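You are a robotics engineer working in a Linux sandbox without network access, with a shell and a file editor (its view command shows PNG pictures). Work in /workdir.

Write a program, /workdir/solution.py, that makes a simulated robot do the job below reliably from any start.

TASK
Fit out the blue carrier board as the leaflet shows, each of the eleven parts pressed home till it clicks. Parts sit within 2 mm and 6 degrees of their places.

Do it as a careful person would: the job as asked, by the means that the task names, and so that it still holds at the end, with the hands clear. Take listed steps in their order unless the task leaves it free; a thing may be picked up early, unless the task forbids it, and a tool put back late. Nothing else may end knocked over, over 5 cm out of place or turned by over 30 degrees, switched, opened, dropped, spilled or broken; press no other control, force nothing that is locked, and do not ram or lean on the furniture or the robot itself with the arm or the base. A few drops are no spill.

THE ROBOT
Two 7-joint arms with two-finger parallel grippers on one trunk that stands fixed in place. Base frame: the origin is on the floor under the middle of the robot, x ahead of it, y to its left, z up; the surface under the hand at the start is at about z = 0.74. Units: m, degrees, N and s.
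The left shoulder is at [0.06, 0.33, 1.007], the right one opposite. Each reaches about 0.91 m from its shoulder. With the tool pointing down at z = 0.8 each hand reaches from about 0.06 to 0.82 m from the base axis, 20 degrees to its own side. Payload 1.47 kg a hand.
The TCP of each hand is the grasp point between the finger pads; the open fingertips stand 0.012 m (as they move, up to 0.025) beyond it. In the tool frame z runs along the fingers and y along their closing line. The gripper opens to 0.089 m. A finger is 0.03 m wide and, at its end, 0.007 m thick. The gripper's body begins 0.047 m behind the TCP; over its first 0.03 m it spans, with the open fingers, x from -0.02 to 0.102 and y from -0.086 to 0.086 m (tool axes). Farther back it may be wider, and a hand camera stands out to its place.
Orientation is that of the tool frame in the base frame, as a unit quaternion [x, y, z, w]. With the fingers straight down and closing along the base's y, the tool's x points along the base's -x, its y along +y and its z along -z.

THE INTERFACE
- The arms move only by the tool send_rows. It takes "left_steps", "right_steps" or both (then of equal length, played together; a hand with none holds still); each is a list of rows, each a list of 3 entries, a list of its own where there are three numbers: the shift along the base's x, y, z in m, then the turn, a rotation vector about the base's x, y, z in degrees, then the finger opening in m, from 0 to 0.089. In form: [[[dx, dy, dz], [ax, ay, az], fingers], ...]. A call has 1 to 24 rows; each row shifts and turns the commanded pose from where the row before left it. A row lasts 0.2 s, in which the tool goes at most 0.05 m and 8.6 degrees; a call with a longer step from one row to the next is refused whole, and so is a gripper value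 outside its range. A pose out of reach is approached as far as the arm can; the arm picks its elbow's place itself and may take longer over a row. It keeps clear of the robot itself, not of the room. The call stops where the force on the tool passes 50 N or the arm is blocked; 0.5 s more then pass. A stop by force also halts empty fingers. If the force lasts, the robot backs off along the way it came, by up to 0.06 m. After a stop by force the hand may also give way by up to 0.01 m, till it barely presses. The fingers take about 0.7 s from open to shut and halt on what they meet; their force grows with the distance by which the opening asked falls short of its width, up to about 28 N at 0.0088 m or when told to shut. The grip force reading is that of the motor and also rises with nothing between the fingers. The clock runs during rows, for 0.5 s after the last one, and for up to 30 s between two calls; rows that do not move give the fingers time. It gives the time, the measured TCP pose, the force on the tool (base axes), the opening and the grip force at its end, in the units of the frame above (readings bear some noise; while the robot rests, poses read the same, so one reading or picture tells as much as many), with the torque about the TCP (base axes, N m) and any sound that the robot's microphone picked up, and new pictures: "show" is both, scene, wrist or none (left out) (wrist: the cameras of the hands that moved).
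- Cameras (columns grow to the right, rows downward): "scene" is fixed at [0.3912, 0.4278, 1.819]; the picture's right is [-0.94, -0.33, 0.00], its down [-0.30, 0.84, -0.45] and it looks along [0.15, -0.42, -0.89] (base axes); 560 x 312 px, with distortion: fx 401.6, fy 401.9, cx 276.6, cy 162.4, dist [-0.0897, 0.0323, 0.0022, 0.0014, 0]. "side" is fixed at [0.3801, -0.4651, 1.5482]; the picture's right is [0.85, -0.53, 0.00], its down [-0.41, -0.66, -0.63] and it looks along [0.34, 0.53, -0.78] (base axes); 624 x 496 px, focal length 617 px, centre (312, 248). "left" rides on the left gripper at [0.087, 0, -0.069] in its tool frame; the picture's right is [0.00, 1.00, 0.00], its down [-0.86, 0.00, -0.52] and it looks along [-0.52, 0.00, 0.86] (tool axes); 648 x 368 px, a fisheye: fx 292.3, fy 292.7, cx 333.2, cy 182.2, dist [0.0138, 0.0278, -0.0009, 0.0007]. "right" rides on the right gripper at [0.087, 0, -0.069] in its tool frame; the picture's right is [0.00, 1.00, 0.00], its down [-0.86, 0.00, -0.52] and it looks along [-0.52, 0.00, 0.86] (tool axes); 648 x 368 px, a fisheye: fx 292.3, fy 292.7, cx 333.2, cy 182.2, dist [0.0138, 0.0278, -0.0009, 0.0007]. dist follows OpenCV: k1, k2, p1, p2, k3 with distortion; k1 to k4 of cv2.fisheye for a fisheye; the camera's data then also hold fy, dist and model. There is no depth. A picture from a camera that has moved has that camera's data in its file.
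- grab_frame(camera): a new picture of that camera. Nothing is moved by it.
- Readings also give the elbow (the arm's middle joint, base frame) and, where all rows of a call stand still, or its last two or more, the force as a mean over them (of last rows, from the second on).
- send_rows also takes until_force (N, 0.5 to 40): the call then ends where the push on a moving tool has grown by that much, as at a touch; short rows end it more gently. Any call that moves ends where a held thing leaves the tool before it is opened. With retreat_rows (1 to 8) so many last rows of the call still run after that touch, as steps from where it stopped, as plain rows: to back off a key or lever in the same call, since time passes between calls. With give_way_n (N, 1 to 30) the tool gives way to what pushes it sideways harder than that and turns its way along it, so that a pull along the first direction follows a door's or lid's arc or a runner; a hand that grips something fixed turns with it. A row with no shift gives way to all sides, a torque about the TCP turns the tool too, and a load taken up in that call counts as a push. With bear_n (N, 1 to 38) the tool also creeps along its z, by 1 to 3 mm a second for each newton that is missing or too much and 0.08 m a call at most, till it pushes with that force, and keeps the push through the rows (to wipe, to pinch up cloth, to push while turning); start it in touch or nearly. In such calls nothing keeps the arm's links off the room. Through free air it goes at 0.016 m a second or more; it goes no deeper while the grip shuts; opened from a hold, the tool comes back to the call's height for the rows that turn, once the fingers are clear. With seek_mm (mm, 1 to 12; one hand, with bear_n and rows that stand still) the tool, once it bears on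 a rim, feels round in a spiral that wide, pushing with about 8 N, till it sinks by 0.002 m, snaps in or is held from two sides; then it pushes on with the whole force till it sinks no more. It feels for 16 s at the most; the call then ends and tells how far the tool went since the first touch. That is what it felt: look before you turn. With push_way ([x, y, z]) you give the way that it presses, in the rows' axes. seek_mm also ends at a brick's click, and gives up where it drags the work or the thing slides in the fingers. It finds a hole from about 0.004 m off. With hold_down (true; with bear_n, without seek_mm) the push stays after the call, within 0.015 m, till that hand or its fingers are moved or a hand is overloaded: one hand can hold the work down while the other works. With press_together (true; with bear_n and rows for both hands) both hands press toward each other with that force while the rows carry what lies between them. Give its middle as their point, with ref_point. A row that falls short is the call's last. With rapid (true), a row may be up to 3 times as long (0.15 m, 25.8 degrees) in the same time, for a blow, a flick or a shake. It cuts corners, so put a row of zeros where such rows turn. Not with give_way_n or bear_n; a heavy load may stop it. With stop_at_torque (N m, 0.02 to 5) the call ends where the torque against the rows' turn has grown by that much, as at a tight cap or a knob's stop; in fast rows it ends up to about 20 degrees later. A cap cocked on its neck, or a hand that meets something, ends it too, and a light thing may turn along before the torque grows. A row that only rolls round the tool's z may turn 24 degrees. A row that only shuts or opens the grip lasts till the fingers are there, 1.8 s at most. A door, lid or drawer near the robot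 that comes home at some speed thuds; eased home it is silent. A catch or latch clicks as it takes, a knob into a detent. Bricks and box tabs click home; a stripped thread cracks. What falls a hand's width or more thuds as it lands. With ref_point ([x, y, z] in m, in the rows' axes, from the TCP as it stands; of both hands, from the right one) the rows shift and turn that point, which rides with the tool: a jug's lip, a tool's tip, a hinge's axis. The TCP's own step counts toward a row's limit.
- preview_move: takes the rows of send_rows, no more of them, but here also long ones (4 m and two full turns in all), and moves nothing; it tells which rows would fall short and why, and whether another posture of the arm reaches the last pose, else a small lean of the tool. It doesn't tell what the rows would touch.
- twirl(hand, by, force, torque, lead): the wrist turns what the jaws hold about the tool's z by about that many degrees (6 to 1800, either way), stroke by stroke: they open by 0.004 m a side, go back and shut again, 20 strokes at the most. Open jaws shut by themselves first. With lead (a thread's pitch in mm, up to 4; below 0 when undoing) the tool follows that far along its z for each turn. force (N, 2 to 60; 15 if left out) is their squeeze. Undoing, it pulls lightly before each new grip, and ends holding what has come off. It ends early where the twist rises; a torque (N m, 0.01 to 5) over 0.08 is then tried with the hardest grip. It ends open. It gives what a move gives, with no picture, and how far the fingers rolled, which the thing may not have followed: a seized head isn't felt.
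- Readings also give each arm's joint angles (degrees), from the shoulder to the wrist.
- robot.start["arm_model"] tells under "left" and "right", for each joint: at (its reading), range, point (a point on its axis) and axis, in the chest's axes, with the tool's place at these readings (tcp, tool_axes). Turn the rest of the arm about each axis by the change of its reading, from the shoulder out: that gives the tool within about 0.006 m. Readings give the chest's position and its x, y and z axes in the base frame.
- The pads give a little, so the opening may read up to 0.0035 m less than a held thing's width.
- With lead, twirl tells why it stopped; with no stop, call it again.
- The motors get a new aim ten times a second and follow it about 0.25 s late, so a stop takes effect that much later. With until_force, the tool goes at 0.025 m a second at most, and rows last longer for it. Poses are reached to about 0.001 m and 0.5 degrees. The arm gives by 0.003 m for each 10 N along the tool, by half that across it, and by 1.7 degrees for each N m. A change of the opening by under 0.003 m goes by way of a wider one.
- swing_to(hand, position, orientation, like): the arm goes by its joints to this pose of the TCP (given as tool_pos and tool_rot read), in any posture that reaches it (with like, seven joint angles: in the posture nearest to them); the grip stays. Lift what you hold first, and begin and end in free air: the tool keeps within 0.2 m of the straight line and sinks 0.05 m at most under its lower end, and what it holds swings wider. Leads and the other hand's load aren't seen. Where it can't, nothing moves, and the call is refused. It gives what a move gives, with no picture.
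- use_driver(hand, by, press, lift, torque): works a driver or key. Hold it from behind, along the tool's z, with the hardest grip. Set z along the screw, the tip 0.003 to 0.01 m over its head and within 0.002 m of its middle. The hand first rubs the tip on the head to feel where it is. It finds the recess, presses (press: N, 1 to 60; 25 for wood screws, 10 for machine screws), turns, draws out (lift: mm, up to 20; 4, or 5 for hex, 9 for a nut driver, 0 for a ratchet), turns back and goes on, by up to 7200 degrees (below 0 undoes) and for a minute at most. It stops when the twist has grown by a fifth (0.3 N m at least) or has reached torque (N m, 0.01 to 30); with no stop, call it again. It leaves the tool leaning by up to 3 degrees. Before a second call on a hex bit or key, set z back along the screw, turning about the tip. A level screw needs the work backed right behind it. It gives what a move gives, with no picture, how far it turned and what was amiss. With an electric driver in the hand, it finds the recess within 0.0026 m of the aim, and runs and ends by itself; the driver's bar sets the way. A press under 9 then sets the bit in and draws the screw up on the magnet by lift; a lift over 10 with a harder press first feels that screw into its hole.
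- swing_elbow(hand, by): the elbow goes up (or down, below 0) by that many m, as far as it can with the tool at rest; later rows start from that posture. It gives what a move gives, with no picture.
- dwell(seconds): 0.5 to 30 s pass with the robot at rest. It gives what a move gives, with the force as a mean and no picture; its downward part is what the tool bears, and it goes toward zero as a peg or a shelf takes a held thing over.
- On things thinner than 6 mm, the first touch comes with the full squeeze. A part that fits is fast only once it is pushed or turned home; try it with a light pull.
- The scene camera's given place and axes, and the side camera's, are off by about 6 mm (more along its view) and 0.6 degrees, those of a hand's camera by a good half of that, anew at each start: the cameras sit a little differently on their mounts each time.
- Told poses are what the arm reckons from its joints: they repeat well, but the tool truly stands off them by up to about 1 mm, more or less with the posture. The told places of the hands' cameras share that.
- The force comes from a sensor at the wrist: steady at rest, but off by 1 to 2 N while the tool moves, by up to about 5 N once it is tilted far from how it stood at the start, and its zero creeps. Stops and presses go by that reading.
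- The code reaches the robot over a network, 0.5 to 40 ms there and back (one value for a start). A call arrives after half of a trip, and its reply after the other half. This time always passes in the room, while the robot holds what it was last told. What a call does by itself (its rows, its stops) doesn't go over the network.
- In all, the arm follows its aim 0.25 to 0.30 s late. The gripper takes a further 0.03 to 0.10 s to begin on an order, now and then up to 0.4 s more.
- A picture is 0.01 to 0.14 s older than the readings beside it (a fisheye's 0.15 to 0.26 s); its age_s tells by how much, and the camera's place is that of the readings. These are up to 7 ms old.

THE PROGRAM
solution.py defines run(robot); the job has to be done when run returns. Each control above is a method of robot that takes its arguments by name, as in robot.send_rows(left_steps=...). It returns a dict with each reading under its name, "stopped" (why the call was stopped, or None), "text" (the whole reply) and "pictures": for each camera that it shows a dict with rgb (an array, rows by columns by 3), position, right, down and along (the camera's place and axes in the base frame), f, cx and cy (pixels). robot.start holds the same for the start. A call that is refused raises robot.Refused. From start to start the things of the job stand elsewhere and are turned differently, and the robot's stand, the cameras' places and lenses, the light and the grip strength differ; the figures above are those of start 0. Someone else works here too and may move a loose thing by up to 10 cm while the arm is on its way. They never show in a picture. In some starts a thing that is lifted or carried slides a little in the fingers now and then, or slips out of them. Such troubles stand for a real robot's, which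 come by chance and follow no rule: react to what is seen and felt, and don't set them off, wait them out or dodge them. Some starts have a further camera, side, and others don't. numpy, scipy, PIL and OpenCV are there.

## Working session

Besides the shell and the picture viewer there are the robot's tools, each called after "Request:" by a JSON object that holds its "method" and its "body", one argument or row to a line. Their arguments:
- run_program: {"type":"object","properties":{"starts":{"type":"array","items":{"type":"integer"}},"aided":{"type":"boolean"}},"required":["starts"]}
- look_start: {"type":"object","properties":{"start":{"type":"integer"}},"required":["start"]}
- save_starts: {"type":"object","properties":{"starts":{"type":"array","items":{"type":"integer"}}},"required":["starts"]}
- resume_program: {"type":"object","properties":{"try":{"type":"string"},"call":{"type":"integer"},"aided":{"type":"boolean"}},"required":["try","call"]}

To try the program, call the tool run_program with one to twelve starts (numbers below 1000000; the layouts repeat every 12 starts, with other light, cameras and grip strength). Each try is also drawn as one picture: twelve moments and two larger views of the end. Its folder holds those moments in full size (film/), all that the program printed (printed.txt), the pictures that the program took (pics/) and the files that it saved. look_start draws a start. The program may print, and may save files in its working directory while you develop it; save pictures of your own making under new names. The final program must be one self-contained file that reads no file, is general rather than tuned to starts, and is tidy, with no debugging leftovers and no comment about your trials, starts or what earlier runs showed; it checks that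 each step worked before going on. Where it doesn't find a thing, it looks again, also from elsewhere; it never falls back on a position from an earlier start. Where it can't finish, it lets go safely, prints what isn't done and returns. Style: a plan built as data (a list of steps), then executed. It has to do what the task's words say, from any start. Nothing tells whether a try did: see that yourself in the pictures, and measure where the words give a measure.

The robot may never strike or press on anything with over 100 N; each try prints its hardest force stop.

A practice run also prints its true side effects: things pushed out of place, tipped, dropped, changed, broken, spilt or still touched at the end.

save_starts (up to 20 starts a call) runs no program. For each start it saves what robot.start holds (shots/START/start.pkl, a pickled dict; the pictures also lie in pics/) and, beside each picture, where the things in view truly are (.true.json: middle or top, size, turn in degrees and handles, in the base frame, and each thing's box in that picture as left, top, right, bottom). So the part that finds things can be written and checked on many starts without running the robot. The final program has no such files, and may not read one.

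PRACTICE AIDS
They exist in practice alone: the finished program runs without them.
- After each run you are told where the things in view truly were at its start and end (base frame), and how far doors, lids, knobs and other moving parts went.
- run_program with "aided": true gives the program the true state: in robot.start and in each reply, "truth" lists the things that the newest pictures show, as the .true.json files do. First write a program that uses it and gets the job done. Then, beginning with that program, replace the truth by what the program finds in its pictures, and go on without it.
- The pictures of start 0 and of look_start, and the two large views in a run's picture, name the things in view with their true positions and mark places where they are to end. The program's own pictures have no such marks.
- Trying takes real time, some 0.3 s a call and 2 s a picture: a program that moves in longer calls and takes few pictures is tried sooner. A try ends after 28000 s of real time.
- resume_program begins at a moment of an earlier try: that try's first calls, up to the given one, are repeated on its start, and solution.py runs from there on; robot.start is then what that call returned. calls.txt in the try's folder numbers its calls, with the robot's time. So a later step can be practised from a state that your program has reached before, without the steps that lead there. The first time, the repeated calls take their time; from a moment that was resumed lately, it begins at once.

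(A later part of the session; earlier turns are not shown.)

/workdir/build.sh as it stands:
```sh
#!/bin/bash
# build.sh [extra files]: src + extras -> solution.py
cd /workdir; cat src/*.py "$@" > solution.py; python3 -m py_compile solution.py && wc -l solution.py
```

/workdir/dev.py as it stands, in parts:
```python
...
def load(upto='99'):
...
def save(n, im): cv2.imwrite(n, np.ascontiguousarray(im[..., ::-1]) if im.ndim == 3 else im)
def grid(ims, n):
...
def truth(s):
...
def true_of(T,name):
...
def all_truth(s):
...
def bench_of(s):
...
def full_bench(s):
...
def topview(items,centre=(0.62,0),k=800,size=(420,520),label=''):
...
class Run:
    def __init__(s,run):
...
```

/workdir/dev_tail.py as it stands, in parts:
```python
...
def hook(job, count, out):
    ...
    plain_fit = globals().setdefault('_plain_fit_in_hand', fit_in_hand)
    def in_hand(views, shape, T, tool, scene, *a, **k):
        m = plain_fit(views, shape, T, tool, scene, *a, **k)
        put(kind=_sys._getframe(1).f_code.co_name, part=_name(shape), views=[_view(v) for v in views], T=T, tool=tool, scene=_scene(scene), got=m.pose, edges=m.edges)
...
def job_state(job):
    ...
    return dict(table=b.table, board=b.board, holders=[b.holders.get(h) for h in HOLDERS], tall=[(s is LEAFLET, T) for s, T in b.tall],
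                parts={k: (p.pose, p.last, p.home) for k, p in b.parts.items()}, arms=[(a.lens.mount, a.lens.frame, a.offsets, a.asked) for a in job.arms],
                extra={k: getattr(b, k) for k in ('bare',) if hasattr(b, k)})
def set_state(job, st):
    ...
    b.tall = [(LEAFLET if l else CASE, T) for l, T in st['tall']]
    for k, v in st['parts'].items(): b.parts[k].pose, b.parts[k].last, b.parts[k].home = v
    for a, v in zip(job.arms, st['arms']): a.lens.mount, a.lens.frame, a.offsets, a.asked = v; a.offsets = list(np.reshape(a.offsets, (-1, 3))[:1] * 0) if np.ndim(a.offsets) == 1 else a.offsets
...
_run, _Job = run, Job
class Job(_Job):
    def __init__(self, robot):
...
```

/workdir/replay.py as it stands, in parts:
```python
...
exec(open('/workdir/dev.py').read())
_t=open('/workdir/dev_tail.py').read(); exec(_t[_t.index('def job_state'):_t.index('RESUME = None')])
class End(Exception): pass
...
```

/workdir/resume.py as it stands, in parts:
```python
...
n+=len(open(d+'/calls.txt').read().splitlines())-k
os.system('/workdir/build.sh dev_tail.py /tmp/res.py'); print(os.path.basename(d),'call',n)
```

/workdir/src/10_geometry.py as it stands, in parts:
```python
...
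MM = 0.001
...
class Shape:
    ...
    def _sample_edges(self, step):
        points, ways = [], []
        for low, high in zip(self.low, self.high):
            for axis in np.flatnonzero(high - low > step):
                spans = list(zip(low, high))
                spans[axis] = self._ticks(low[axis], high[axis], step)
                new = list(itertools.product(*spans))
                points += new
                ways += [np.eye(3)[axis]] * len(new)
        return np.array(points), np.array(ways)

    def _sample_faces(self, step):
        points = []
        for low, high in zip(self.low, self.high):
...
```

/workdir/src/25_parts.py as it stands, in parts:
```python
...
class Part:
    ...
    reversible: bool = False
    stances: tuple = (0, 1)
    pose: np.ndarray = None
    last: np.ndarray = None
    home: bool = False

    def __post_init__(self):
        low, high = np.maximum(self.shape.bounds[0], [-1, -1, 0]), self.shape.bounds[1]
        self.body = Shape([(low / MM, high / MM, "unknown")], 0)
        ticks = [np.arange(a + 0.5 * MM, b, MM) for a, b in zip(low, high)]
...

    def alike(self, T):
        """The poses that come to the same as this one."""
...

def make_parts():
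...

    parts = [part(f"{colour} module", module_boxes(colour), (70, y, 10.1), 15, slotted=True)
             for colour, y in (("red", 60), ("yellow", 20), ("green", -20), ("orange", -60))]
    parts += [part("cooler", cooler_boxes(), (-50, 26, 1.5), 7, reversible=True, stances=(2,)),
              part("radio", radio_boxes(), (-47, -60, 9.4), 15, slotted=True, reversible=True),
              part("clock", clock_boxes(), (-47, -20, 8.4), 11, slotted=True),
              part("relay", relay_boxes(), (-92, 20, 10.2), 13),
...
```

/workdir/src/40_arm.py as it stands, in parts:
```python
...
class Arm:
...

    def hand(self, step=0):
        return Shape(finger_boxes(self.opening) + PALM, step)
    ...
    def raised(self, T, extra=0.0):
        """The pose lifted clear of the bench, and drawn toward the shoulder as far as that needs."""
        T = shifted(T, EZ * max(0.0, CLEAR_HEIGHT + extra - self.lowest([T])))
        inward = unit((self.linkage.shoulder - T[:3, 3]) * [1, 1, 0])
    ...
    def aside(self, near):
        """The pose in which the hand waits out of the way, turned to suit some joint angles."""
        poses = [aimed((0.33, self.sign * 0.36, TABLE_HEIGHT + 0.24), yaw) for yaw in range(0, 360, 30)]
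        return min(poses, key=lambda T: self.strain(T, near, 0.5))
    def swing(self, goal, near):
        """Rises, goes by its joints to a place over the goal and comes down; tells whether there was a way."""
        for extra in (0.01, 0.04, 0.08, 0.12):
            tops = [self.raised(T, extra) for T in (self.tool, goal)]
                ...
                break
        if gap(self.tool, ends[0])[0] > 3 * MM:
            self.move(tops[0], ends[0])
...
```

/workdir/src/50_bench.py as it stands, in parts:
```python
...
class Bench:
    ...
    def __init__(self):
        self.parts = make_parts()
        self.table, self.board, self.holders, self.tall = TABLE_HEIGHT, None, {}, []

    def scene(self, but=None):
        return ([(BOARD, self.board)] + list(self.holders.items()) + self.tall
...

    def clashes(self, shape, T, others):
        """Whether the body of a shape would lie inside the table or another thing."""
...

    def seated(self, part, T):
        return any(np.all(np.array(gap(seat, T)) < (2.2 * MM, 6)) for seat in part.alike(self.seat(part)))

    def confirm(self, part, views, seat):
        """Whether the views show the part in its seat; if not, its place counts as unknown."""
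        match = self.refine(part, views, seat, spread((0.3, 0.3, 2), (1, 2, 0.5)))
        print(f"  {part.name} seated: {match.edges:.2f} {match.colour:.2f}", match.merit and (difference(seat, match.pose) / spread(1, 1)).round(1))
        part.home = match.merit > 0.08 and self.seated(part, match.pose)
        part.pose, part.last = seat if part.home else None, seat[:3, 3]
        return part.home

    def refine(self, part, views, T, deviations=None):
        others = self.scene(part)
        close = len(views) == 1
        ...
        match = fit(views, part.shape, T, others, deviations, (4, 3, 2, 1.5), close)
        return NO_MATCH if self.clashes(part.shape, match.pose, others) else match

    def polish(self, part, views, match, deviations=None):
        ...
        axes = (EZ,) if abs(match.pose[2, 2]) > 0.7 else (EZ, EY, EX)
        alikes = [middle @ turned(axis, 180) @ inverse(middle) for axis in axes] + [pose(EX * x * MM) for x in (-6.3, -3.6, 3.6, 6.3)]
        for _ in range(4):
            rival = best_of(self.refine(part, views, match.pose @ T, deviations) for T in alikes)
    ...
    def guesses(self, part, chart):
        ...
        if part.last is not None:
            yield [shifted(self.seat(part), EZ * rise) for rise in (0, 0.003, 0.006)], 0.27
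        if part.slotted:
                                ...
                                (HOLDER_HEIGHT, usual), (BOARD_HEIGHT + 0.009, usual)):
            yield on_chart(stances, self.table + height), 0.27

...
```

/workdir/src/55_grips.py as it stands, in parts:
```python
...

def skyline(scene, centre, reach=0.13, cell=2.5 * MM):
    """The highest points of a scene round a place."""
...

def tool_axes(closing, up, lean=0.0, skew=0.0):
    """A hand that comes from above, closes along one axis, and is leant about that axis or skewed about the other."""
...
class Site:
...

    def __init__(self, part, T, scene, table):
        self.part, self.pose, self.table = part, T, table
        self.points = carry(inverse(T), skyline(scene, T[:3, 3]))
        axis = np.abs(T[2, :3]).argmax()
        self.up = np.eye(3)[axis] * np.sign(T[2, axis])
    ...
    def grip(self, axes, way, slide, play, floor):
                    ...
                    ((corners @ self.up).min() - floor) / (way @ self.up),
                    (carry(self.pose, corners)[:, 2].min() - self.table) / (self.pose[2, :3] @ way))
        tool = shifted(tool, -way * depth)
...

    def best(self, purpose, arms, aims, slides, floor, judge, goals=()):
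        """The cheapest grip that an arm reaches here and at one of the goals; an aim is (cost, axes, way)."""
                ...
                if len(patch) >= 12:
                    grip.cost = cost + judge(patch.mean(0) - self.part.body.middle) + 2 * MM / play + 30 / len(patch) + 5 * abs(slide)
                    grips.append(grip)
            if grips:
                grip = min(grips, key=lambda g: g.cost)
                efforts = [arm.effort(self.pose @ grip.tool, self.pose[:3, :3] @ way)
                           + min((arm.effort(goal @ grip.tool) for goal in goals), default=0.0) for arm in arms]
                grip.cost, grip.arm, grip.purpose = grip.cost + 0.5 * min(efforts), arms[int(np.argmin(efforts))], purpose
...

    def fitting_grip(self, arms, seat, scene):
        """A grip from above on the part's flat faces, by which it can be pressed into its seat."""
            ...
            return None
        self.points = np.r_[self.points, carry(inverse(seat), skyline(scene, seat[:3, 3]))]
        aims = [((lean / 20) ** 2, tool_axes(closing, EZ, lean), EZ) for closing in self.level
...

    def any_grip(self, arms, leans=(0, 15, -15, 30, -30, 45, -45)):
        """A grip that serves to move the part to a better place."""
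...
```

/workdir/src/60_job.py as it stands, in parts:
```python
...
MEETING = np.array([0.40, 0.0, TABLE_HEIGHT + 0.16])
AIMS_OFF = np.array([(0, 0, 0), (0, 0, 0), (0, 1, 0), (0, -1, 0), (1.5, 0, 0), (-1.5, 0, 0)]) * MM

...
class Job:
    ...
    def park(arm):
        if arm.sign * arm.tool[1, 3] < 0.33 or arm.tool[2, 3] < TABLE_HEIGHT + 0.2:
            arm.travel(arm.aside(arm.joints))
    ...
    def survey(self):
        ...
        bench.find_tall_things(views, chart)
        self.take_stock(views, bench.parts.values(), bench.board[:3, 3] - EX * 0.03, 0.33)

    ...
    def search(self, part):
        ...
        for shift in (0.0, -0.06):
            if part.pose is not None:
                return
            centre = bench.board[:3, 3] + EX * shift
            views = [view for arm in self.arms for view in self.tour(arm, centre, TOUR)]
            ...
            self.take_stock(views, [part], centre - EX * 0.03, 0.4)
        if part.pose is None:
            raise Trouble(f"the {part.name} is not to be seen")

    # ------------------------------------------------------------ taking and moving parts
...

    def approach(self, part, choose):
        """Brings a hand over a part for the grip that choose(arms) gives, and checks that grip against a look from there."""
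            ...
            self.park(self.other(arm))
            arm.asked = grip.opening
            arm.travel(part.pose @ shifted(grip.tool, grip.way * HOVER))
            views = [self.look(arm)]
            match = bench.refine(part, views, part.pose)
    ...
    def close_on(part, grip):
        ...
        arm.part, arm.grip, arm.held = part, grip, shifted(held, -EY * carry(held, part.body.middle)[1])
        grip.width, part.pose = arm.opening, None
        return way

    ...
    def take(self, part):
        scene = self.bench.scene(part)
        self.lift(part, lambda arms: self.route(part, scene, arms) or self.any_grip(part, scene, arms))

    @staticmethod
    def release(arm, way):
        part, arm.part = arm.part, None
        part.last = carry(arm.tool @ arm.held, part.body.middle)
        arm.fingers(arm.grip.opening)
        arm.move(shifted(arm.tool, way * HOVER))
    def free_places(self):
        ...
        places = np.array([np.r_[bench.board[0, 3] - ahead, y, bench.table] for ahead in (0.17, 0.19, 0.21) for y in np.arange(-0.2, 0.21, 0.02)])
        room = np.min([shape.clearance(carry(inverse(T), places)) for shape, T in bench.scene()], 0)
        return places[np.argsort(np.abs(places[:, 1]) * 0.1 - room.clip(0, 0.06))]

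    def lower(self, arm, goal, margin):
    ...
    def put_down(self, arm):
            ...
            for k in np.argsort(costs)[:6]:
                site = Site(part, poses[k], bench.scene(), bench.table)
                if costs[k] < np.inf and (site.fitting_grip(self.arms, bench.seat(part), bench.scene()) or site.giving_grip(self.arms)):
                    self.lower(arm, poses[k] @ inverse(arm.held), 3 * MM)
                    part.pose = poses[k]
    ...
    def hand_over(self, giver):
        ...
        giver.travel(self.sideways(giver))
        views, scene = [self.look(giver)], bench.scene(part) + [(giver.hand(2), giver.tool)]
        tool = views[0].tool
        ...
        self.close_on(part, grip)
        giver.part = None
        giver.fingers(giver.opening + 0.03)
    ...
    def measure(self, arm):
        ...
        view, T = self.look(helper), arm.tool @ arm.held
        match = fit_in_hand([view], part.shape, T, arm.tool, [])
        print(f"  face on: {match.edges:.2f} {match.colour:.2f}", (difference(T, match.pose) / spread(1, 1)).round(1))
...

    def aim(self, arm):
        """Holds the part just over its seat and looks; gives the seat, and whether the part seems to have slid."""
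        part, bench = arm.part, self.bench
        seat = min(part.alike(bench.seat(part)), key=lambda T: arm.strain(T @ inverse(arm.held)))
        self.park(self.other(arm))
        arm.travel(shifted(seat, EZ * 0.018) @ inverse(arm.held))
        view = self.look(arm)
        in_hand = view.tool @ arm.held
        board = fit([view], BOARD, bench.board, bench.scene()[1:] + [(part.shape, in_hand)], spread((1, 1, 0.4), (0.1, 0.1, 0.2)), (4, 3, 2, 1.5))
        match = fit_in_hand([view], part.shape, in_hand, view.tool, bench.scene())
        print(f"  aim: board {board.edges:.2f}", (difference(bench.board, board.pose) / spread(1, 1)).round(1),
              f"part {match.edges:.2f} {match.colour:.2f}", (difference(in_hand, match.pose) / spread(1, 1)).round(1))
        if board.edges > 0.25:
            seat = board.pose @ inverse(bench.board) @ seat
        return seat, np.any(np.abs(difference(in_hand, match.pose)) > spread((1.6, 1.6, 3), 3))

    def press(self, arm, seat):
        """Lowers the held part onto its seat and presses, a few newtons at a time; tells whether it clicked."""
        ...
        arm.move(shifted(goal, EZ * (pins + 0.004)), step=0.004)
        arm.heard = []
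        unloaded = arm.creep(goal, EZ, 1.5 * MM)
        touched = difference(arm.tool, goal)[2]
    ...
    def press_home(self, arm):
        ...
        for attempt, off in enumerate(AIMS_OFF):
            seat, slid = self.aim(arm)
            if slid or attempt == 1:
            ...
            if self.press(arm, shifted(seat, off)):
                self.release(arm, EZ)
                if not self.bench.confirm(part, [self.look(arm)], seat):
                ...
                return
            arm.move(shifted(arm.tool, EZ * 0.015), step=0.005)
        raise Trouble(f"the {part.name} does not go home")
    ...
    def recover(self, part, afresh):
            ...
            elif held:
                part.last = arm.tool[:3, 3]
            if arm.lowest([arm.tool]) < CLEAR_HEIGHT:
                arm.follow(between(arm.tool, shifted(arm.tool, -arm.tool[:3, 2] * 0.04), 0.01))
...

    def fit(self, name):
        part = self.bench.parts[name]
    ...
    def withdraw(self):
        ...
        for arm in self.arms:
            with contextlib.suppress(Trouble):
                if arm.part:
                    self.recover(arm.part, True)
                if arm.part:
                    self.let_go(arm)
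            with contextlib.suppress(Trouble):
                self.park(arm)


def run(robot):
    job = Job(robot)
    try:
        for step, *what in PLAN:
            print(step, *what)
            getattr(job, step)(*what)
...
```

```bash
cd /workdir && cat > /tmp/a.py <<'E'
import pickle,numpy as np
np.set_printoptions(precision=1,suppress=True,linewidth=170)
R=pickle.load(open('/tmp/inhand.pkl','rb')); print(len(R))
def ev(f,show=False):
    bad=0;errs=[]
    for run,n,nm,k,sl,o in R:
        s=f(o); b=o[s.argmax()]; e=b[5:11]; errs.append(np.abs(e))
        if np.linalg.norm(e[:3])>1.5 or np.linalg.norm(e[3:])>3:
            bad+=1
            if show: print(run,n,nm,k,sl,b[3:5].round(2),e, 'best avail',np.linalg.norm(o[:,5:8],axis=1).min().round(1))
    return bad,np.median(errs,0)
m=lambda o:o[:,3]**1.3*o[:,4]**0.7
print('edges',ev(lambda o:o[:,3])); print('merit',ev(m))
for sx,sz,sa in [(10,30,30),(8,20,20),(6,20,15),(12,40,40)]:
    f=lambda o:m(o)*np.exp(-(o[:,11]**2+o[:,12]**2+o[:,13].clip(0)**2)/sx**2-(o[:,13].clip(None,0)/sz)**2-(o[:,14:17]**2).sum(1)/sa**2)
    print(sx,sz,sa,ev(f,sx==10))
E
python3 /tmp/a.py
```

```text
102
edges (23, array([0. , 0. , 0.1, 0.1, 0.2, 0. ]))
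merit (24, array([0. , 0. , 0.1, 0.1, 0.1, 0. ]))
014 248 orange module 1 0 [0.5 0.7] [ 0.  -0.1  1.6  0.1  0.8 -0. ] best avail 0.0
014 248 orange module 1 4.5 [0.5 0.7] [-0.  -0.1  1.6  0.1 -0.7  0.1] best avail 0.0
014 248 orange module 1 8 [0.5 0.7] [-0.  -0.1  1.5  0.1 -0.5  0.1] best avail 0.0
014 363 orange module 1 4.5 [0.5 0.7] [ 0.  -0.1  1.7  0.2  0.3  0.1] best avail 0.0
014 518 clock 1 0 [0.4 0.3] [ 3.3 -0.   0.8  0.  14.   0. ] best avail 0.4
014 518 clock 1 4.5 [0.4 0.3] [-2.5 -0.   0.5 -0.   2.8  0. ] best avail 0.7
014 518 clock 1 8 [0.5 0.2] [-2.8  0.   0.1 -0.   0.3 -0. ] best avail 0.8
016_start0 205 orange module 1 8 [0.5 0.8] [-0.1  0.   2.1 -0.  -0.   0. ] best avail 0.0
016_start5 424 power module 2 4.5 [0.5 0.3] [-0.  -1.   1.5 -3.4 -0.  -0.1] best avail 1.6
016_start5 424 power module 2 8 [0.6 0.3] [ 0.1  0.7 -2.2  7.8  0.1 -0.2] best avail 1.9
016_start5 473 blue fuse 2 0 [0.5 0.8] [-0.   0.3 -1.2  3.8 -0.   0. ] best avail 1.1
016_start5 473 blue fuse 2 8 [0.6 0.8] [-0.   0.4 -1.   3.1 -0.  -0.1] best avail 1.1
016_start5 607 red fuse 2 0 [0.6 0.4] [ 0.   0.5 -2.5  0.4 -0.1 -0. ] best avail 0.7
016_start5 607 red fuse 2 4.5 [0.6 0.3] [ 0.   0.3 -2.1  0.2 -0.1 -0. ] best avail 0.5
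016_start5 607 red fuse 2 8 [0.6 0.4] [ 0.  -0.1 -1.2 -5.6  0.  -0. ] best avail 0.7
016_start5 623 red fuse 2 0 [0.6 0.4] [-0.   0.7 -1.6  6.7 -0.1 -0. ] best avail 0.1
016_start5 631 red fuse 1 0 [0.5 0.8] [ 0.5 -0.   0.4  0.   4.5  0.5] best avail 0.2
016_start5 631 red fuse 1 8 [0.5 0.8] [ 0.5 -0.   0.4  0.   4.5  0.6] best avail 0.2
016_start5 711 clock 1 0 [0.4 0.6] [0.  0.  2.2 0.  0.1 0. ] best avail 0.3
016_start5 711 clock 1 4.5 [0.4 0.6] [ 0.1 -0.   2.   0.   0.7  0. ] best avail 0.2
016_start5 711 clock 1 8 [0.4 0.6] [ 0.1 -0.   2.2  0.   0.7 -0. ] best avail 0.4
10 30 30 (21, array([0. , 0. , 0.1, 0.1, 0.1, 0. ]))
8 20 20 (20, array([0. , 0. , 0.1, 0.1, 0.1, 0. ]))
6 20 15 (23, array([0. , 0. , 0.1, 0.1, 0.2, 0. ]))
12 40 40 (23, array([0. , 0. , 0.1, 0.1, 0.1, 0. ]))
```

```bash
cd /workdir && cp -r src src_old3 && cat > t_hull.py <<'E'
exec(open('/workdir/dev.py').read())
def hull(views, scene, centre, table, half=0.36, cell=2.5*MM):
    marks=[]
    for view in views:
        shades=view.shades(view.image); 
        stuff=(np.linalg.norm(shades@TINT,axis=2)>0.3)|(shades.mean(2)<-1.0)
        marks.append(np.where(view.free_range(view.scene+scene)>8, np.where(stuff,1,-1),0).astype(np.int8))
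    ticks=np.arange(-half,half,cell)
    points=np.array(list(itertools.product(centre[0]+ticks,centre[1]+ticks,[table+3*MM])))
    found=[]
    for _ in range(12):
        votes=np.array([cv2.remap(mark,*view.project(points).astype(np.float32).T[:,:,None],cv2.INTER_NEAREST).ravel() if len(points)<32000 else ndimage.map_coordinates(mark,view.project(points).T[::-1],order=0) for view,mark in zip(views,marks)])
        points=points[((votes>0).sum(0)>=2+4*(votes<0).sum(0))]
        if not len(points): break
        found.append(points); points=points+EZ*3*MM
    return np.concatenate(found)
if __name__=='__main__':
  ims=[]
  for s in map(int,sys.argv[1:]):
    b=full_bench(s); _,vs=bench_of(s); t=time.time()
    P=hull(vs,b.scene(),b.board[:3,3],b.table); print(s,len(P),round(time.time()-t,1))
    c=b.board[:2,3]; im=topview(b.scene(),c,700,(500,520),str(s))
    for p in P:
        h=(p[2]-b.table)/0.036
        cv2.circle(im,(int(260-(p[1]-c[1])*700),int(250-(p[0]-c[0])*700)),1,(255*h,0,255*(1-h)),-1)
    ims.append(im)
  save('v/a.png',grid(ims,3))
E
python3 t_hull.py 0 1 2 3 4 5
```

```text
0 27819 0.7
1 25855 0.5
2 26670 0.6
3 25376 0.6
4 25936 0.6
5 26085 0.4
```

View /workdir/v/a.png

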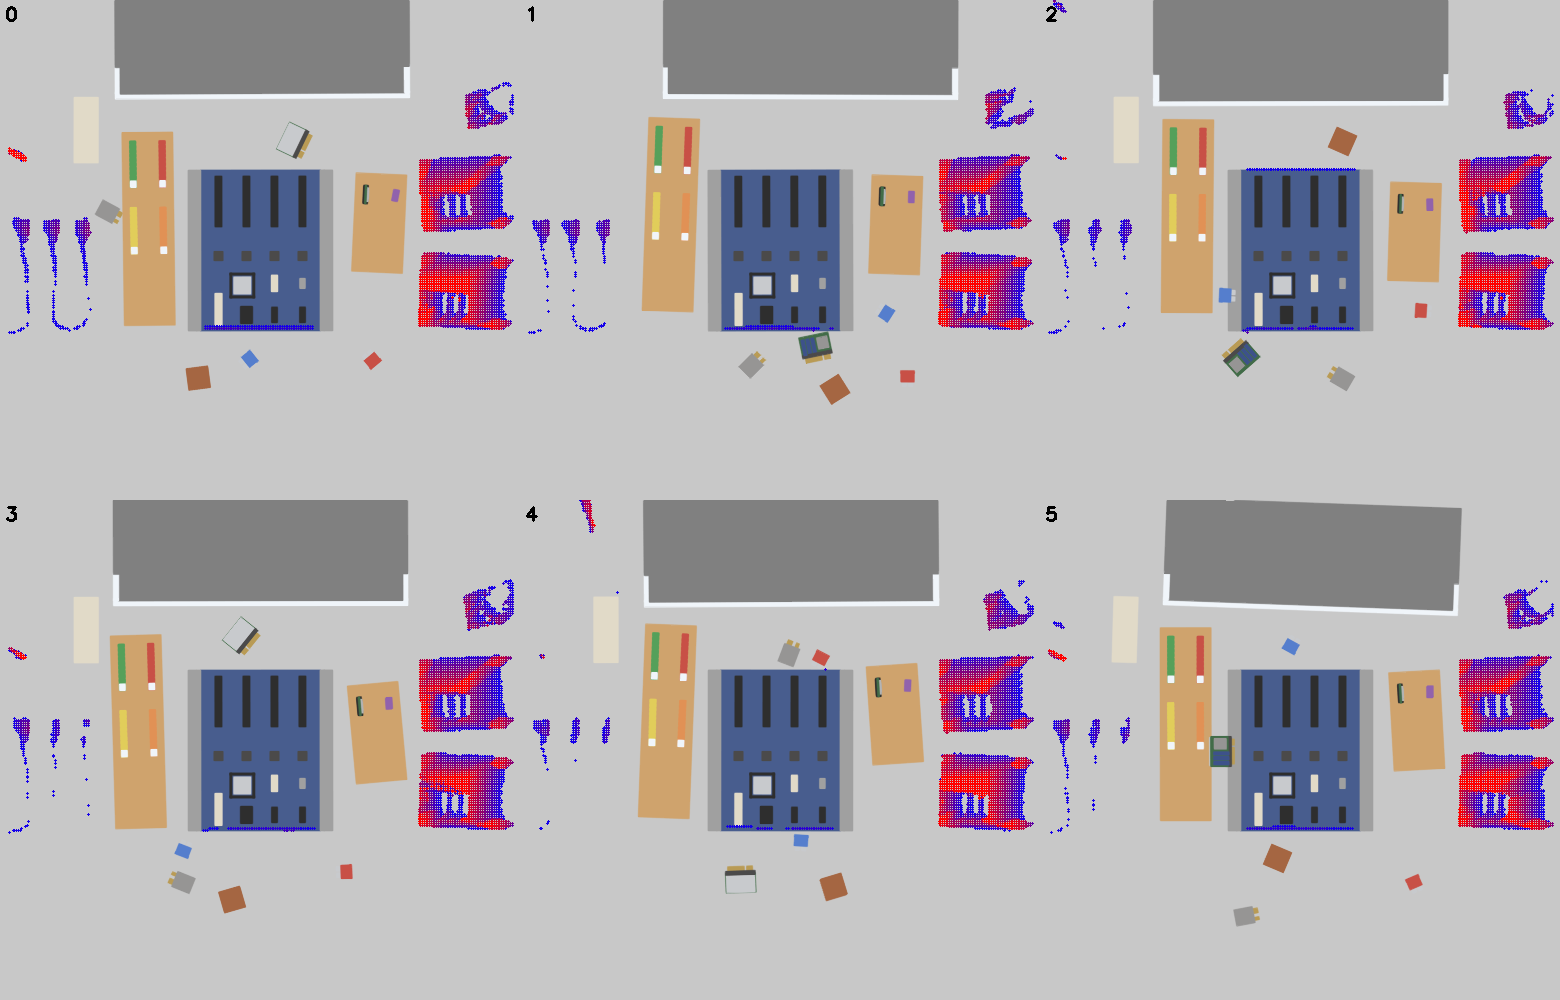

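```bash
cd /workdir && cat ed.py && cat > /tmp/e.py <<'E'
import sys; sys.path.insert(0,'/workdir')
from ed import *
P,V,S,A,B,G,J=['src/'+n+'.py' for n in ('25_parts','30_vision','35_search','40_arm','50_bench','55_grips','60_job')]
# ---- parts
sub(P,'''    stances: tuple = (0, 1)
    pose: np.ndarray = None
    last: np.ndarray = None
    home: bool = False
''','''    stances: tuple = (0, 1)
    rib: float = 0.0
    pose: np.ndarray = None
    last: np.ndarray = None
    clicked: bool = False
    home: bool = False
    misses: list = field(default_factory=list)
''')
sub(P,'(70, y, 10.1), 15, slotted=True)','(70, y, 10.1), 15, slotted=True, rib=6.23 * MM)')
sub(P,'reversible=True, stances=(2,))','reversible=True, stances=(2,), rib=3.57 * MM)')
sub(P,'(-47, -20, 8.4)','(-47, -20, 9.0)')
# ---- arm
sub(A,'''        T = shifted(T, EZ * max(0.0, CLEAR_HEIGHT + extra - self.lowest([T])))''','''        T = shifted(T, EZ * (max(0.0, CLEAR_HEIGHT - self.lowest([T])) + extra))''')
sub(A,'aimed((0.33, self.sign * 0.36, TABLE_HEIGHT + 0.24), yaw)','aimed((0.33, self.sign * 0.42, TABLE_HEIGHT + 0.24), yaw)')
cut(A,'''        for extra in (0.01, 0.04, 0.08, 0.12):''','''        if gap(self.tool, ends[0])[0] > 3 * MM:''','''        ways = []
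        for extras in sorted(itertools.product((0.005, 0.035, 0.075, 0.12), repeat=2), key=sum):
            tops = [self.raised(T, extra) for T, extra in zip((self.tool, goal), extras)]
            ends = [shifted(T, EX * min(0.0, 0.66 - T[0, 3])) for T in tops]
            joints = [(self.linkage.posture(T, like, 3.0) or [like])[0] for T, like in zip(ends, (self.joints, near))]
            path = [self.linkage.tool(angles) for angles in np.linspace(*joints, 14)]
            sag = min(T[2, 3] for T in ends) - min(T[2, 3] for T in path)
            ways.append((max(0.0, sag - 0.04) + 3 * max(0.0, CLEAR_HEIGHT - self.lowest(path)), tops, ends, joints))
            if ways[-1][0] == 0:
                break
        _, tops, ends, joints = min(ways, key=lambda way: way[0])
''')
sub(A,'''    def hand(self, step=0):''','''    def detour(self, T):
        """What it costs to turn the hand afresh when it already stands over a pose."""
        length, angle = gap(self.tool, T)
        return 3.0 * (length < 0.08 and angle > 20)

    def hand(self, step=0):''')
# ---- bench
sub(B,'''        self.table, self.board, self.holders, self.tall = TABLE_HEIGHT, None, {}, []
''','''        self.table, self.board, self.holders, self.tall = TABLE_HEIGHT, None, {}, []
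        self.clutter = np.zeros((0, 3))
''')
sub(B,'''    def clashes(self, shape, T, others):''','''    def find_clutter(self, views):
        """Points where the views agree on something coloured or dark that is none of the known things."""
        marks = []
        for view in views:
            shades = view.shades(view.image)
            stuff = (np.linalg.norm(shades @ TINT, axis=2) > 0.3) | (shades.mean(2) < -1.0)
            marks.append(np.where(stuff, 1, -4) * (view.free_range(view.scene + self.scene()) > 8))
        ticks = np.arange(-0.36, 0.36, 2.5 * MM)
        points = np.array(list(itertools.product(ticks, ticks, [-BOARD_HEIGHT])))
        points, tops = carry(self.board, points[UNDER_BOARD.clearance(points) > 0.013]), []
        for layer in range(12):
            points = points + EZ * 3 * MM
            filled = sum(ndimage.map_coordinates(mark, view.project(points).T[::-1], order=0) for view, mark in zip(views, marks)) >= 2
            tops.append(points[~filled & (layer > 0)])
            points = points[filled]
        self.clutter = np.concatenate(tops + [points])

    def clashes(self, shape, T, others):''')
cut(B,'''    def seated(self, part, T):''','''    def refine(self, part''','''    def seated(self, part, T):
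        """Whether a part that has clicked is still seen in its seat."""
        return part.clicked and any(np.all(np.abs(difference(seat, T)) < spread((2.5, 2.5, 4.5), 7)) for seat in part.alike(self.seat(part)))

    def confirm(self, part, views, seat):
        """Whether the views show the part in its seat; if not, its place counts as unknown."""
        match = self.refine(part, views, seat, spread((0.3, 0.3, 2), (1, 2, 0.5)))
        print(f"  {part.name} seated: {match.edges:.2f} {match.colour:.2f}", match.merit and (difference(seat, match.pose) / spread(1, 1)).round(1))
        part.home = match.merit > 0.08 and self.seated(part, match.pose)
        part.pose, part.last = seat if part.home else None, seat
        return part.home

''')
sub(B,'''        return NO_MATCH if self.clashes(part.shape, match.pose, others) else match
''','''        match.colour *= 0.8 ** sum(gap(match.pose, missed)[0] < 0.01 for missed, _ in part.misses)
        return NO_MATCH if self.clashes(part.shape, match.pose, others) else match
''')
sub(B,'''for axis in axes] + [pose(EX * x * MM) for x in (-6.3, -3.6, 3.6, 6.3)]''','''for axis in axes]
        alikes += [pose(EX * x) for x in (-part.rib, part.rib) if x]''')
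sub(B,'''            yield [shifted(self.seat(part), EZ * rise) for rise in (0, 0.003, 0.006)], 0.27''','''            yield [part.last] + [shifted(self.seat(part), EZ * rise) for rise in (0, 0.003, 0.006)], 0.3''')
sub(B,'''            yield on_chart(stances, self.table + height), 0.27''','''            yield on_chart(stances, self.table + height), 0.28''')
# ---- grips
cut(G,'''def skyline(''','''def tool_axes''','''def skyline(scene, clutter, centre, reach=0.13, cell=2.5 * MM):
    """The highest points of a scene and of the clutter round a place."""
    points = np.concatenate([clutter] + [carry(T, np.r_[shape.corners, shape.edges, shape.faces]) for shape, T in scene])
    points = points[np.linalg.norm(points[:, :2] - centre[:2], axis=1) < reach]
    points = points[np.argsort(-points[:, 2])]
    return points[np.unique(np.floor(points[:, :2] / cell), axis=0, return_index=True)[1]]


''')
sub(G,'''    def __init__(self, part, T, scene, table):
        self.part, self.pose, self.table = part, T, table
        self.points = carry(inverse(T), skyline(scene, T[:3, 3]))
''','''    def __init__(self, part, T, scene, bench):
        self.part, self.pose, self.scene, self.bench = part, T, scene, bench
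        clutter = bench.clutter[part.body.clearance(carry(inverse(T), bench.clutter)) > 3 * MM]
        self.points = carry(inverse(T), skyline(scene, clutter, T[:3, 3]))
''')
sub(G,'[:, 2].min() - self.table)','[:, 2].min() - self.bench.table)')
sub(G,'''    def best(self, purpose,''','''    def repeats(self, grip):
        """How often a grip like this one has missed here before."""
        return sum(gap(T, self.pose)[0] < 0.01 and abs(missed.opening - grip.opening) < 3 * MM
                   and abs((T @ missed.tool)[:3, 1] @ (self.pose @ grip.tool)[:3, 1]) > 0.99 for T, missed in self.part.misses)

    def best(self, purpose,''')
sub(G,'''                    grip.cost = cost + judge(patch.mean(0) - self.part.body.middle) + 2 * MM / play + 30 / len(patch) + 5 * abs(slide)
''','''                    grip.cost = (cost + judge(patch.mean(0) - self.part.body.middle) + 2 * MM / play + 30 / len(patch)
                                 + 5 * abs(slide) + 0.6 * self.repeats(grip))
''')
sub(G,'''                efforts = [arm.effort(self.pose @ grip.tool, self.pose[:3, :3] @ way)
''','''                efforts = [arm.effort(self.pose @ grip.tool, self.pose[:3, :3] @ way) + arm.detour(self.pose @ grip.tool)
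''')
sub(G,'''    def fitting_grip(self, arms, seat, scene):''','''    def fitting_grip(self, arms):''')
sub(G,'''        self.points = np.r_[self.points, carry(inverse(seat), skyline(scene, seat[:3, 3]))]''','''        seat = self.bench.seat(self.part)
        self.points = np.r_[self.points, carry(inverse(seat), skyline(self.scene, self.bench.clutter, seat[:3, 3]))]''')
sub(G,'''    def any_grip(self, arms, leans''','''    def route(self, arms):
        """The grip by which the part goes to its seat, directly or by way of the other hand; or None."""
        return self.fitting_grip(arms) or self.giving_grip(arms)

    def any_grip(self, arms, leans''')
E
python3 /tmp/e.py && grep -n "def cut" -A6 ed.py
```

```text
def sub(f,a,b):
    f='/workdir/src/'+f if '/' not in f else f
    s=open(f).read(); assert s.count(a)==1,(f,a,s.count(a)); open(f,'w').write(s.replace(a,b))
def cut(f,a,b,new):
    f='/workdir/src/'+f if '/' not in f else f
    s=open(f).read(); i=s.index(a); j=s.index(b,i) if b else len(s); open(f,'w').write(s[:i]+new+s[j:])
4:def cut(f,a,b,new):
5-    f='/workdir/src/'+f if '/' not in f else f
6-    s=open(f).read(); i=s.index(a); j=s.index(b,i) if b else len(s); open(f,'w').write(s[:i]+new+s[j:])
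```

```bash
cd /workdir && cat > /tmp/e.py <<'E'
import sys; sys.path.insert(0,'/workdir')
from ed import *
P,V,S,A,B,G,J=['src/'+n+'.py' for n in ('25_parts','30_vision','35_search','40_arm','50_bench','55_grips','60_job')]
sub(A,'aimed((0.33, self.sign * 0.42,','aimed((0.32, self.sign * 0.46,')
sub(B,'0.8 ** sum(gap(match.pose, missed)[0] < 0.01 for missed, _ in part.misses)','0.75 ** min(2, sum(gap(match.pose, missed)[0] < 0.01 for missed, _ in part.misses))')
sub(J,'arm.sign * arm.tool[1, 3] < 0.33','arm.sign * arm.tool[1, 3] < 0.42')
cut(J,'AIMS_OFF =','class Job','''AIMS_OFF = np.array([(0, 0, 0), (0, 0, 0), (0, 1, 0), (0, -1, 0), (2, 0, 0), (-2, 0, 0)]) * MM


def fit_in_hand(views, shape, T, tool):
    """The likeliest match for a held part, which may have sunk or turned between the pads."""
    closing, pads, middle = np.abs(tool[:3, 1]), tool @ pose(EZ * 0.015), pose(shape.middle)
    across, deviations = np.cross(tool[:3, 1], EZ), spread(2 - 1.8 * closing, 0.4 + 2.1 * closing)

    def odds(match):
        moved = difference(T @ middle, match.pose @ middle)
        return match.merit * np.exp(-np.sum((moved / spread((8, 8, 20 if moved[2] < 0 else 8), 20)) ** 2))

    starts = [shifted(pads @ turned(EY, angle) @ inverse(pads) @ T, (across * aside + EZ * rise) * MM)
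              for aside, rise, angle in itertools.product((0, -4, 4), (0, -4, -8, 4), (0, -8, 8))]
    return max((fit(views, shape, start, [], deviations, (8, 5, 3, 2, 1.5), close=True) for start in starts), key=odds)


''')
cut(J,'''        self.take_stock(views, bench.parts.values(), bench.board''','''    def approach(self''','''        self.take_stock(views, bench.parts.values(), bench.board[:3, 3] - EX * 0.03, 0.35, 0.28)
        bench.find_clutter(views)

    def take_stock(self, views, parts, centre, half, enough):
        """Places those of the parts that the views show well enough, and notes where the others seem to be."""
        bench = self.bench
        for part in parts:
            part.lose()
        for slotted in (True, False):
            chart = Chart(views, bench.scene(), centre, half, 1.25 * MM)
            for part in sorted((p for p in parts if p.slotted == slotted), key=lambda p: -p.shape.radius):
                match = bench.find(part, views, chart)
                if match.merit > 0.12:
                    part.last = bench.settled(part, match.pose)
                    part.home = bench.seated(part, part.last)
                    if part.home or match.merit > (0.17 if bench.in_holder(part.last) else enough):
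                        part.pose = part.last
                print(f"{part.name}: {match.merit:.2f}", part.pose is not None, None if part.last is None else part.last[:3, 3].round(4))

    def look_round(self, part, enough):
        """Looks from four sides at the place where a part was last."""
        place = part.last[:3, 3]
        ring = [(-0.1 * np.cos(yaw * DEG), -0.1 * np.sin(yaw * DEG), yaw, 15 * (place[0] > 0.65)) for yaw in (0, 90, 180, 270)]
        views = self.tour(self.arms[int(place[1] < self.bench.board[1, 3])], place, ring)
        self.take_stock(views, [part], place, 0.15, enough)

    def look_everywhere(self, part, centre, enough):
        """Looks the whole bench over for a part, and for the holders and what they hold."""
        bench = self.bench
        views = [view for arm in self.arms for view in self.tour(arm, centre, TOUR)]
        bench.find_holders(views, Chart(views, [(BOARD, bench.board)], centre, 0.56, 2.5 * MM))
        parts = [p for p in bench.parts.values() if p is part or p.pose is not None and bench.in_holder(p.pose)]
        self.take_stock(views, parts, bench.board[:3, 3] - EX * 0.03, 0.4, enough)

    def search(self, part):
        """Looks for a part round its last place and all over the bench in turn, each time from other places."""
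        for ahead, enough in ((0.04, 0.28), (-0.07, 0.23), (None, 0.17)):
            if part.last is not None:
                self.look_round(part, enough)
            if part.pose is None and ahead:
                self.look_everywhere(part, self.bench.board[:3, 3] + EX * ahead, enough)
            if part.pose is not None:
                return
        raise Trouble(f"the {part.name} is not to be seen")

    # ------------------------------------------------------------ taking and moving parts

    def site(self, part, T=None, scene=None):
        return Site(part, part.pose if T is None else T, scene or self.bench.scene(part), self.bench)

''')
sub(P,'''    def alike(self, T):''','''    def lose(self):
        """Its place no longer counts as known."""
        if self.pose is not None:
            self.last, self.pose, self.home = self.pose, None, False

    def alike(self, T):''')
sub(J,'''        arm.asked = grip.opening
        arm.move(above)
''','''        part.misses.append((part.pose, grip))
        arm.asked = grip.opening
        arm.move(above)
''')
sub(J,'''        grip.width, part.pose = arm.opening, None
''','''        grip.width, part.pose, part.clicked, part.misses = arm.opening, None, False, []
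''')
sub(J,'''        scene = self.bench.scene(part)
        self.lift(part, lambda arms: self.route(part, scene, arms) or self.any_grip(part, scene, arms))
''','''        self.lift(part, lambda arms: self.site(part).route(arms) or self.site(part).any_grip(arms))
''')
sub(J,'''        part.last = carry(arm.tool @ arm.held, part.body.middle)
''','''        part.last = arm.tool @ arm.held
''')
sub(J,'''        room = np.min([shape.clearance(carry(inverse(T), places)) for shape, T in bench.scene()], 0)
''','''        room = np.min([shape.clearance(carry(inverse(T), places)) for shape, T in bench.scene()]
                      + [np.linalg.norm(bench.clutter - places[:, None], axis=2).min(1, initial=1)], 0)
''')
sub(J,'''                site = Site(part, poses[k], bench.scene(), bench.table)
                if costs[k] < np.inf and (site.fitting_grip(self.arms, bench.seat(part), bench.scene()) or site.giving_grip(self.arms)):
''','''                if costs[k] < np.inf and self.site(part, poses[k]).route(self.arms):
''')
cut(J,'''        views, scene = [self.look(giver)]''','''        giver.part = None''','''        own_view, scene = self.look(giver), bench.scene(part) + [(giver.hand(2), giver.tool)]
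        T = own_view.tool @ giver.held
        for look in range(3):
            grip = self.site(part, T, scene).fitting_grip([taker])
            if not grip:
                raise Trouble(f"the {part.name} sits too deep in the fingers to be handed over")
            if look and gap(taker.tool, T @ grip.tool)[1] < 20:
                break
            taker.asked = grip.opening
            taker.travel(T @ shifted(grip.tool, grip.way * 0.04))
            match = fit_in_hand([own_view, self.look(taker)], part.shape, T, own_view.tool)
            print(f"  in the giving hand: {match.edges:.2f} {match.colour:.2f}", (difference(T, match.pose) / spread(1, 1)).round(1))
            T = match.pose if match.edges > 0.2 else T
        giver.held, part.pose = inverse(own_view.tool) @ T, T
        self.close_on(part, grip)
''')
sub(J,'fit_in_hand([view], part.shape, T, arm.tool, [])','fit_in_hand([view], part.shape, T, arm.tool)')
cut(J,'''    def aim(self, arm):''','''        arm.heard = []''','''    def aim(self, arm):
        """Holds the part over its seat and looks at the board from there; gives the seat as this arm sees it."""
        part, bench = arm.part, self.bench
        seat = min(part.alike(bench.seat(part)), key=lambda T: arm.strain(T @ inverse(arm.held)))
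        self.park(self.other(arm))
        arm.travel(shifted(seat, EZ * 0.02) @ inverse(arm.held))
        view = self.look(arm)
        board = fit([view], BOARD, bench.board, bench.scene()[1:] + [(part.shape, view.tool @ arm.held)],
                    spread((1, 1, 0.4), (0.1, 0.1, 0.2)), (4, 3, 2, 1.5))
        print(f"  aim: board {board.edges:.2f}", (difference(bench.board, board.pose) / spread(1, 1)).round(1))
        return board.pose @ inverse(bench.board) @ seat if board.edges > 0.25 else seat

    def press(self, arm, seat):
        """Lowers the held part onto its seat and presses, a few newtons at a time; tells whether it clicked."""
        goal = seat @ inverse(arm.held)
        arm.move(shifted(goal, EZ * 0.018))
''')
sub(J,'unloaded = arm.creep(goal, EZ, 1.5 * MM)','unloaded = arm.creep(goal, EZ, 1.8 * MM)')
cut(J,'''            seat, slid = self.aim(arm)''','''                self.release(arm, EZ)''','''            if attempt % 2:
                self.inspect(arm)
            seat = self.aim(arm)
            part.clicked = self.press(arm, shifted(seat, off))
            if part.clicked:
''')
sub(J,'''            arm.move(shifted(arm.tool, EZ * 0.015), step=0.005)''','''            arm.move(shifted(arm.tool, EZ * 0.012), step=0.005)''')
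sub(J,'''                part.last = arm.tool[:3, 3]
''','''                part.last = arm.tool @ arm.held
''')
sub(J,'''        if part.pose is not None:
            part.last, part.pose = part.pose[:3, 3], None
''','''        part.lose()
        if afresh and part.last is not None:
            self.bench.clutter = self.bench.clutter[np.linalg.norm(self.bench.clutter - part.last[:3, 3], axis=1) > 0.06]
''')
cut(J,'''        if part.pose is None:
            return
        earlier''','''    def fit(self, name)''','''        with contextlib.suppress(Trouble):
            if part.pose is None:
                self.search(part)
            earlier = list(itertools.takewhile(lambda p: p is not part, bench.parts.values()))
            gone = [p.shape for p in earlier]
            later = [thing for thing in bench.scene(part) if thing[0] not in gone] + [(p.shape, bench.seat(p)) for p in earlier]
            if self.site(part, scene=later).route(self.arms):
                return
            now, then = (self.site(part, scene=scene).any_grip(self.arms) for scene in (None, later))
            if now and (not then or now.cost < then.cost - 0.2):
                self.work_on(part, lambda: part.pose is not None and part.pose[0, 3] < bench.board[0, 3] - 0.1,
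                             lambda _: self.lift(part, lambda arms: self.site(part).any_grip(arms)))

''')
for f in ('dev_tail.py','rec.py'):
    f='/workdir/'+f
    sub(f,'''    def in_hand(views, shape, T, tool, scene, *a, **k):
        m = plain_fit(views, shape, T, tool, scene, *a, **k)''','''    def in_hand(views, shape, T, tool, scene=[]):
        m = plain_fit(views, shape, T, tool)''')
f='/workdir/dev_tail.py'
sub(f,"(p.pose, p.last, p.home) for","(p.pose, p.last, p.home, p.clicked) for")
sub(f,"b.parts[k].pose, b.parts[k].last, b.parts[k].home = v","b.parts[k].pose, b.parts[k].last, b.parts[k].home, b.parts[k].clicked = v")
sub(f,"for k in ('bare',)","for k in ('clutter',)")
E
python3 /tmp/e.py && ./build.sh dev_tail.py && cat > t_stock.py <<'E'
"""t_stock.py RUN|layout...: take_stock on the survey views"""
exec(open('/workdir/dev.py').read())
import io, contextlib
class R: pass
for a in sys.argv[1:]:
    if '_' in a:
        r=Run(a); f=r.F[0]; b=r.bench(f); vs=r.views(f); T={}
        for c in r.C[:f['n']+1]: T.update({t['name']:t for t in c[2].get('truth',[])})
        T={**truth(int(a.split('start')[1])),**T}
        for p in b.parts.values(): p.pose=None
    else:
        s=int(a); _,vs=bench_of(s); b=full_bench(s); T=all_truth(s)
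        for p in b.parts.values(): p.pose=None
    j=Job.__new__(Job); j.bench=b; t=time.time(); M={}
    plain=b.find
    def find(p,*a): M[p.name]=plain(p,*a); return M[p.name]
    b.find=find
    with contextlib.redirect_stdout(io.StringIO()): j.take_stock(vs,b.parts.values(),b.board[:3,3]-EX*0.03,0.35,0.28)
    line=a
    for p in b.parts.values():
        m=M[p.name]; tr=true_of(T,p.name); err=np.linalg.norm(carry(m.pose,p.shape.middle)-tr['centre'])*1e3 if m.merit and tr else 999
        line+=f' | {p.name[:3]}{p.name[-1]} {"!!" if err>2.7 else ""}{"??" if p.pose is None else ""}{err:.1f} {m.merit:.2f}'
    print(line,round(time.time()-t),flush=True)
E
(python3 t_stock.py 016_start0 0 1 2 3 4 5 > /tmp/o1 2>&1 &  python3 t_stock.py 016_start5 6 7 8 9 10 11 > /tmp/o2 2>&1; wait; cat /tmp/o1 /tmp/o2)
```

```text
1838 solution.py
016_start0 | rede 1.0 0.55 | yele 0.6 0.53 | gree 1.0 0.44 | orae 0.5 0.52 | coor 1.2 0.48 | rado 1.2 0.33 | clok 1.0 0.33 | rely 1.5 0.42 | powe 1.8 0.39 | blue 1.3 0.52 | rede 1.3 0.50 32
0 | rede 1.1 0.54 | yele 0.7 0.48 | gree 0.9 0.51 | orae 0.8 0.52 | coor 1.3 0.48 | rado 1.9 0.32 | clok 0.5 0.30 | rely 1.6 0.48 | powe 2.2 0.41 | blue 1.5 0.51 | rede 1.2 0.55 29
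1 | rede 0.9 0.56 | yele 1.1 0.43 | gree 0.5 0.54 | orae 0.6 0.51 | coor 2.3 0.35 | rado 1.0 0.25 | clok 1.0 0.24 | rely 1.6 0.32 | powe 0.7 0.32 | blue 1.3 0.48 | rede 1.1 0.35 23
2 | rede 0.9 0.54 | yele 0.6 0.43 | gree 0.6 0.43 | orae 0.9 0.49 | coor 1.8 0.46 | rado 1.5 0.38 | clok 0.9 0.26 | rely 1.1 0.35 | powe 0.5 0.33 | blue 1.0 0.46 | rede 1.0 0.52 28
3 | rede 0.5 0.54 | yele 0.8 0.37 | gree 0.5 0.47 | orae 1.0 0.47 | coor !!3.0 0.49 | rado 1.4 0.36 | clok 1.1 0.31 | rely 2.0 0.42 | powe 2.2 0.47 | blue 1.9 0.55 | rede 1.7 0.50 26
4 | rede 0.6 0.44 | yele 0.7 0.28 | gree 0.4 0.40 | orae 0.9 0.41 | coor !!3.0 0.28 | rado 2.1 0.38 | clok 0.7 0.31 | rely 2.1 0.36 | powe 1.7 0.36 | blue 1.4 0.49 | rede 2.0 0.51 24
5 | rede 1.0 0.51 | yele 0.9 0.43 | gree 1.0 0.48 | orae 1.0 0.49 | coor 1.1 0.43 | rado 1.6 0.29 | clok 1.1 0.28 | rely 1.7 0.38 | powe 1.1 0.35 | blue 2.3 0.52 | rede 1.3 0.36 28
016_start5 | rede 0.8 0.48 | yele 0.7 0.42 | gree 0.7 0.40 | orae 0.7 0.47 | coor 1.4 0.54 | rado 1.8 0.31 | clok 1.2 0.27 | rely 1.8 0.40 | powe 1.0 0.30 | blue 2.4 0.53 | rede 1.3 0.35 43
6 | rede 0.7 0.55 | yele 1.1 0.38 | gree 0.7 0.42 | orae 1.2 0.49 | coor 1.8 0.54 | rado 1.1 0.35 | clok 0.8 0.22 | rely 2.5 0.42 | powe 2.1 0.43 | blue 1.3 0.50 | rede 1.2 0.41 23
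7 | rede 0.8 0.53 | yele 0.6 0.42 | gree 0.8 0.42 | orae 0.8 0.48 | coor 1.1 0.44 | rado 1.3 0.31 | clok 0.8 0.25 | rely 1.5 0.37 | powe 2.0 0.36 | blue 1.4 0.47 | rede 1.6 0.52 26
8 | rede 1.7 0.57 | yele 1.4 0.43 | gree 1.7 0.49 | orae 1.4 0.49 | coor 1.2 0.40 | rado 1.7 0.28 | clok 1.3 0.26 | rely 1.4 0.41 | powe 1.6 0.43 | blue 1.8 0.37 | rede 1.8 0.31 25
9 | rede 0.7 0.51 | yele 0.6 0.46 | gree 0.6 0.44 | orae 0.9 0.54 | coor 1.3 0.42 | rado 1.2 0.32 | clok 0.6 0.26 | rely 2.4 0.31 | powe 1.8 0.37 | blue 1.6 0.57 | rede 1.7 0.55 24
10 | rede 1.1 0.51 | yele 0.8 0.46 | gree 0.9 0.48 | orae 1.1 0.48 | coor 1.5 0.38 | rado 1.6 0.31 | clok 1.5 0.26 | rely 2.4 0.31 | powe 2.4 0.42 | blue 2.3 0.47 | rede 1.5 0.48 24
11 | rede 1.7 0.58 | yele 1.5 0.57 | gree 1.6 0.50 | orae 1.6 0.52 | coor 1.6 0.45 | rado 2.0 0.41 | clok 1.5 0.24 | rely !!2.7 0.46 | powe 0.6 0.38 | blue 2.1 0.58 | rede 1.6 0.46 29
```

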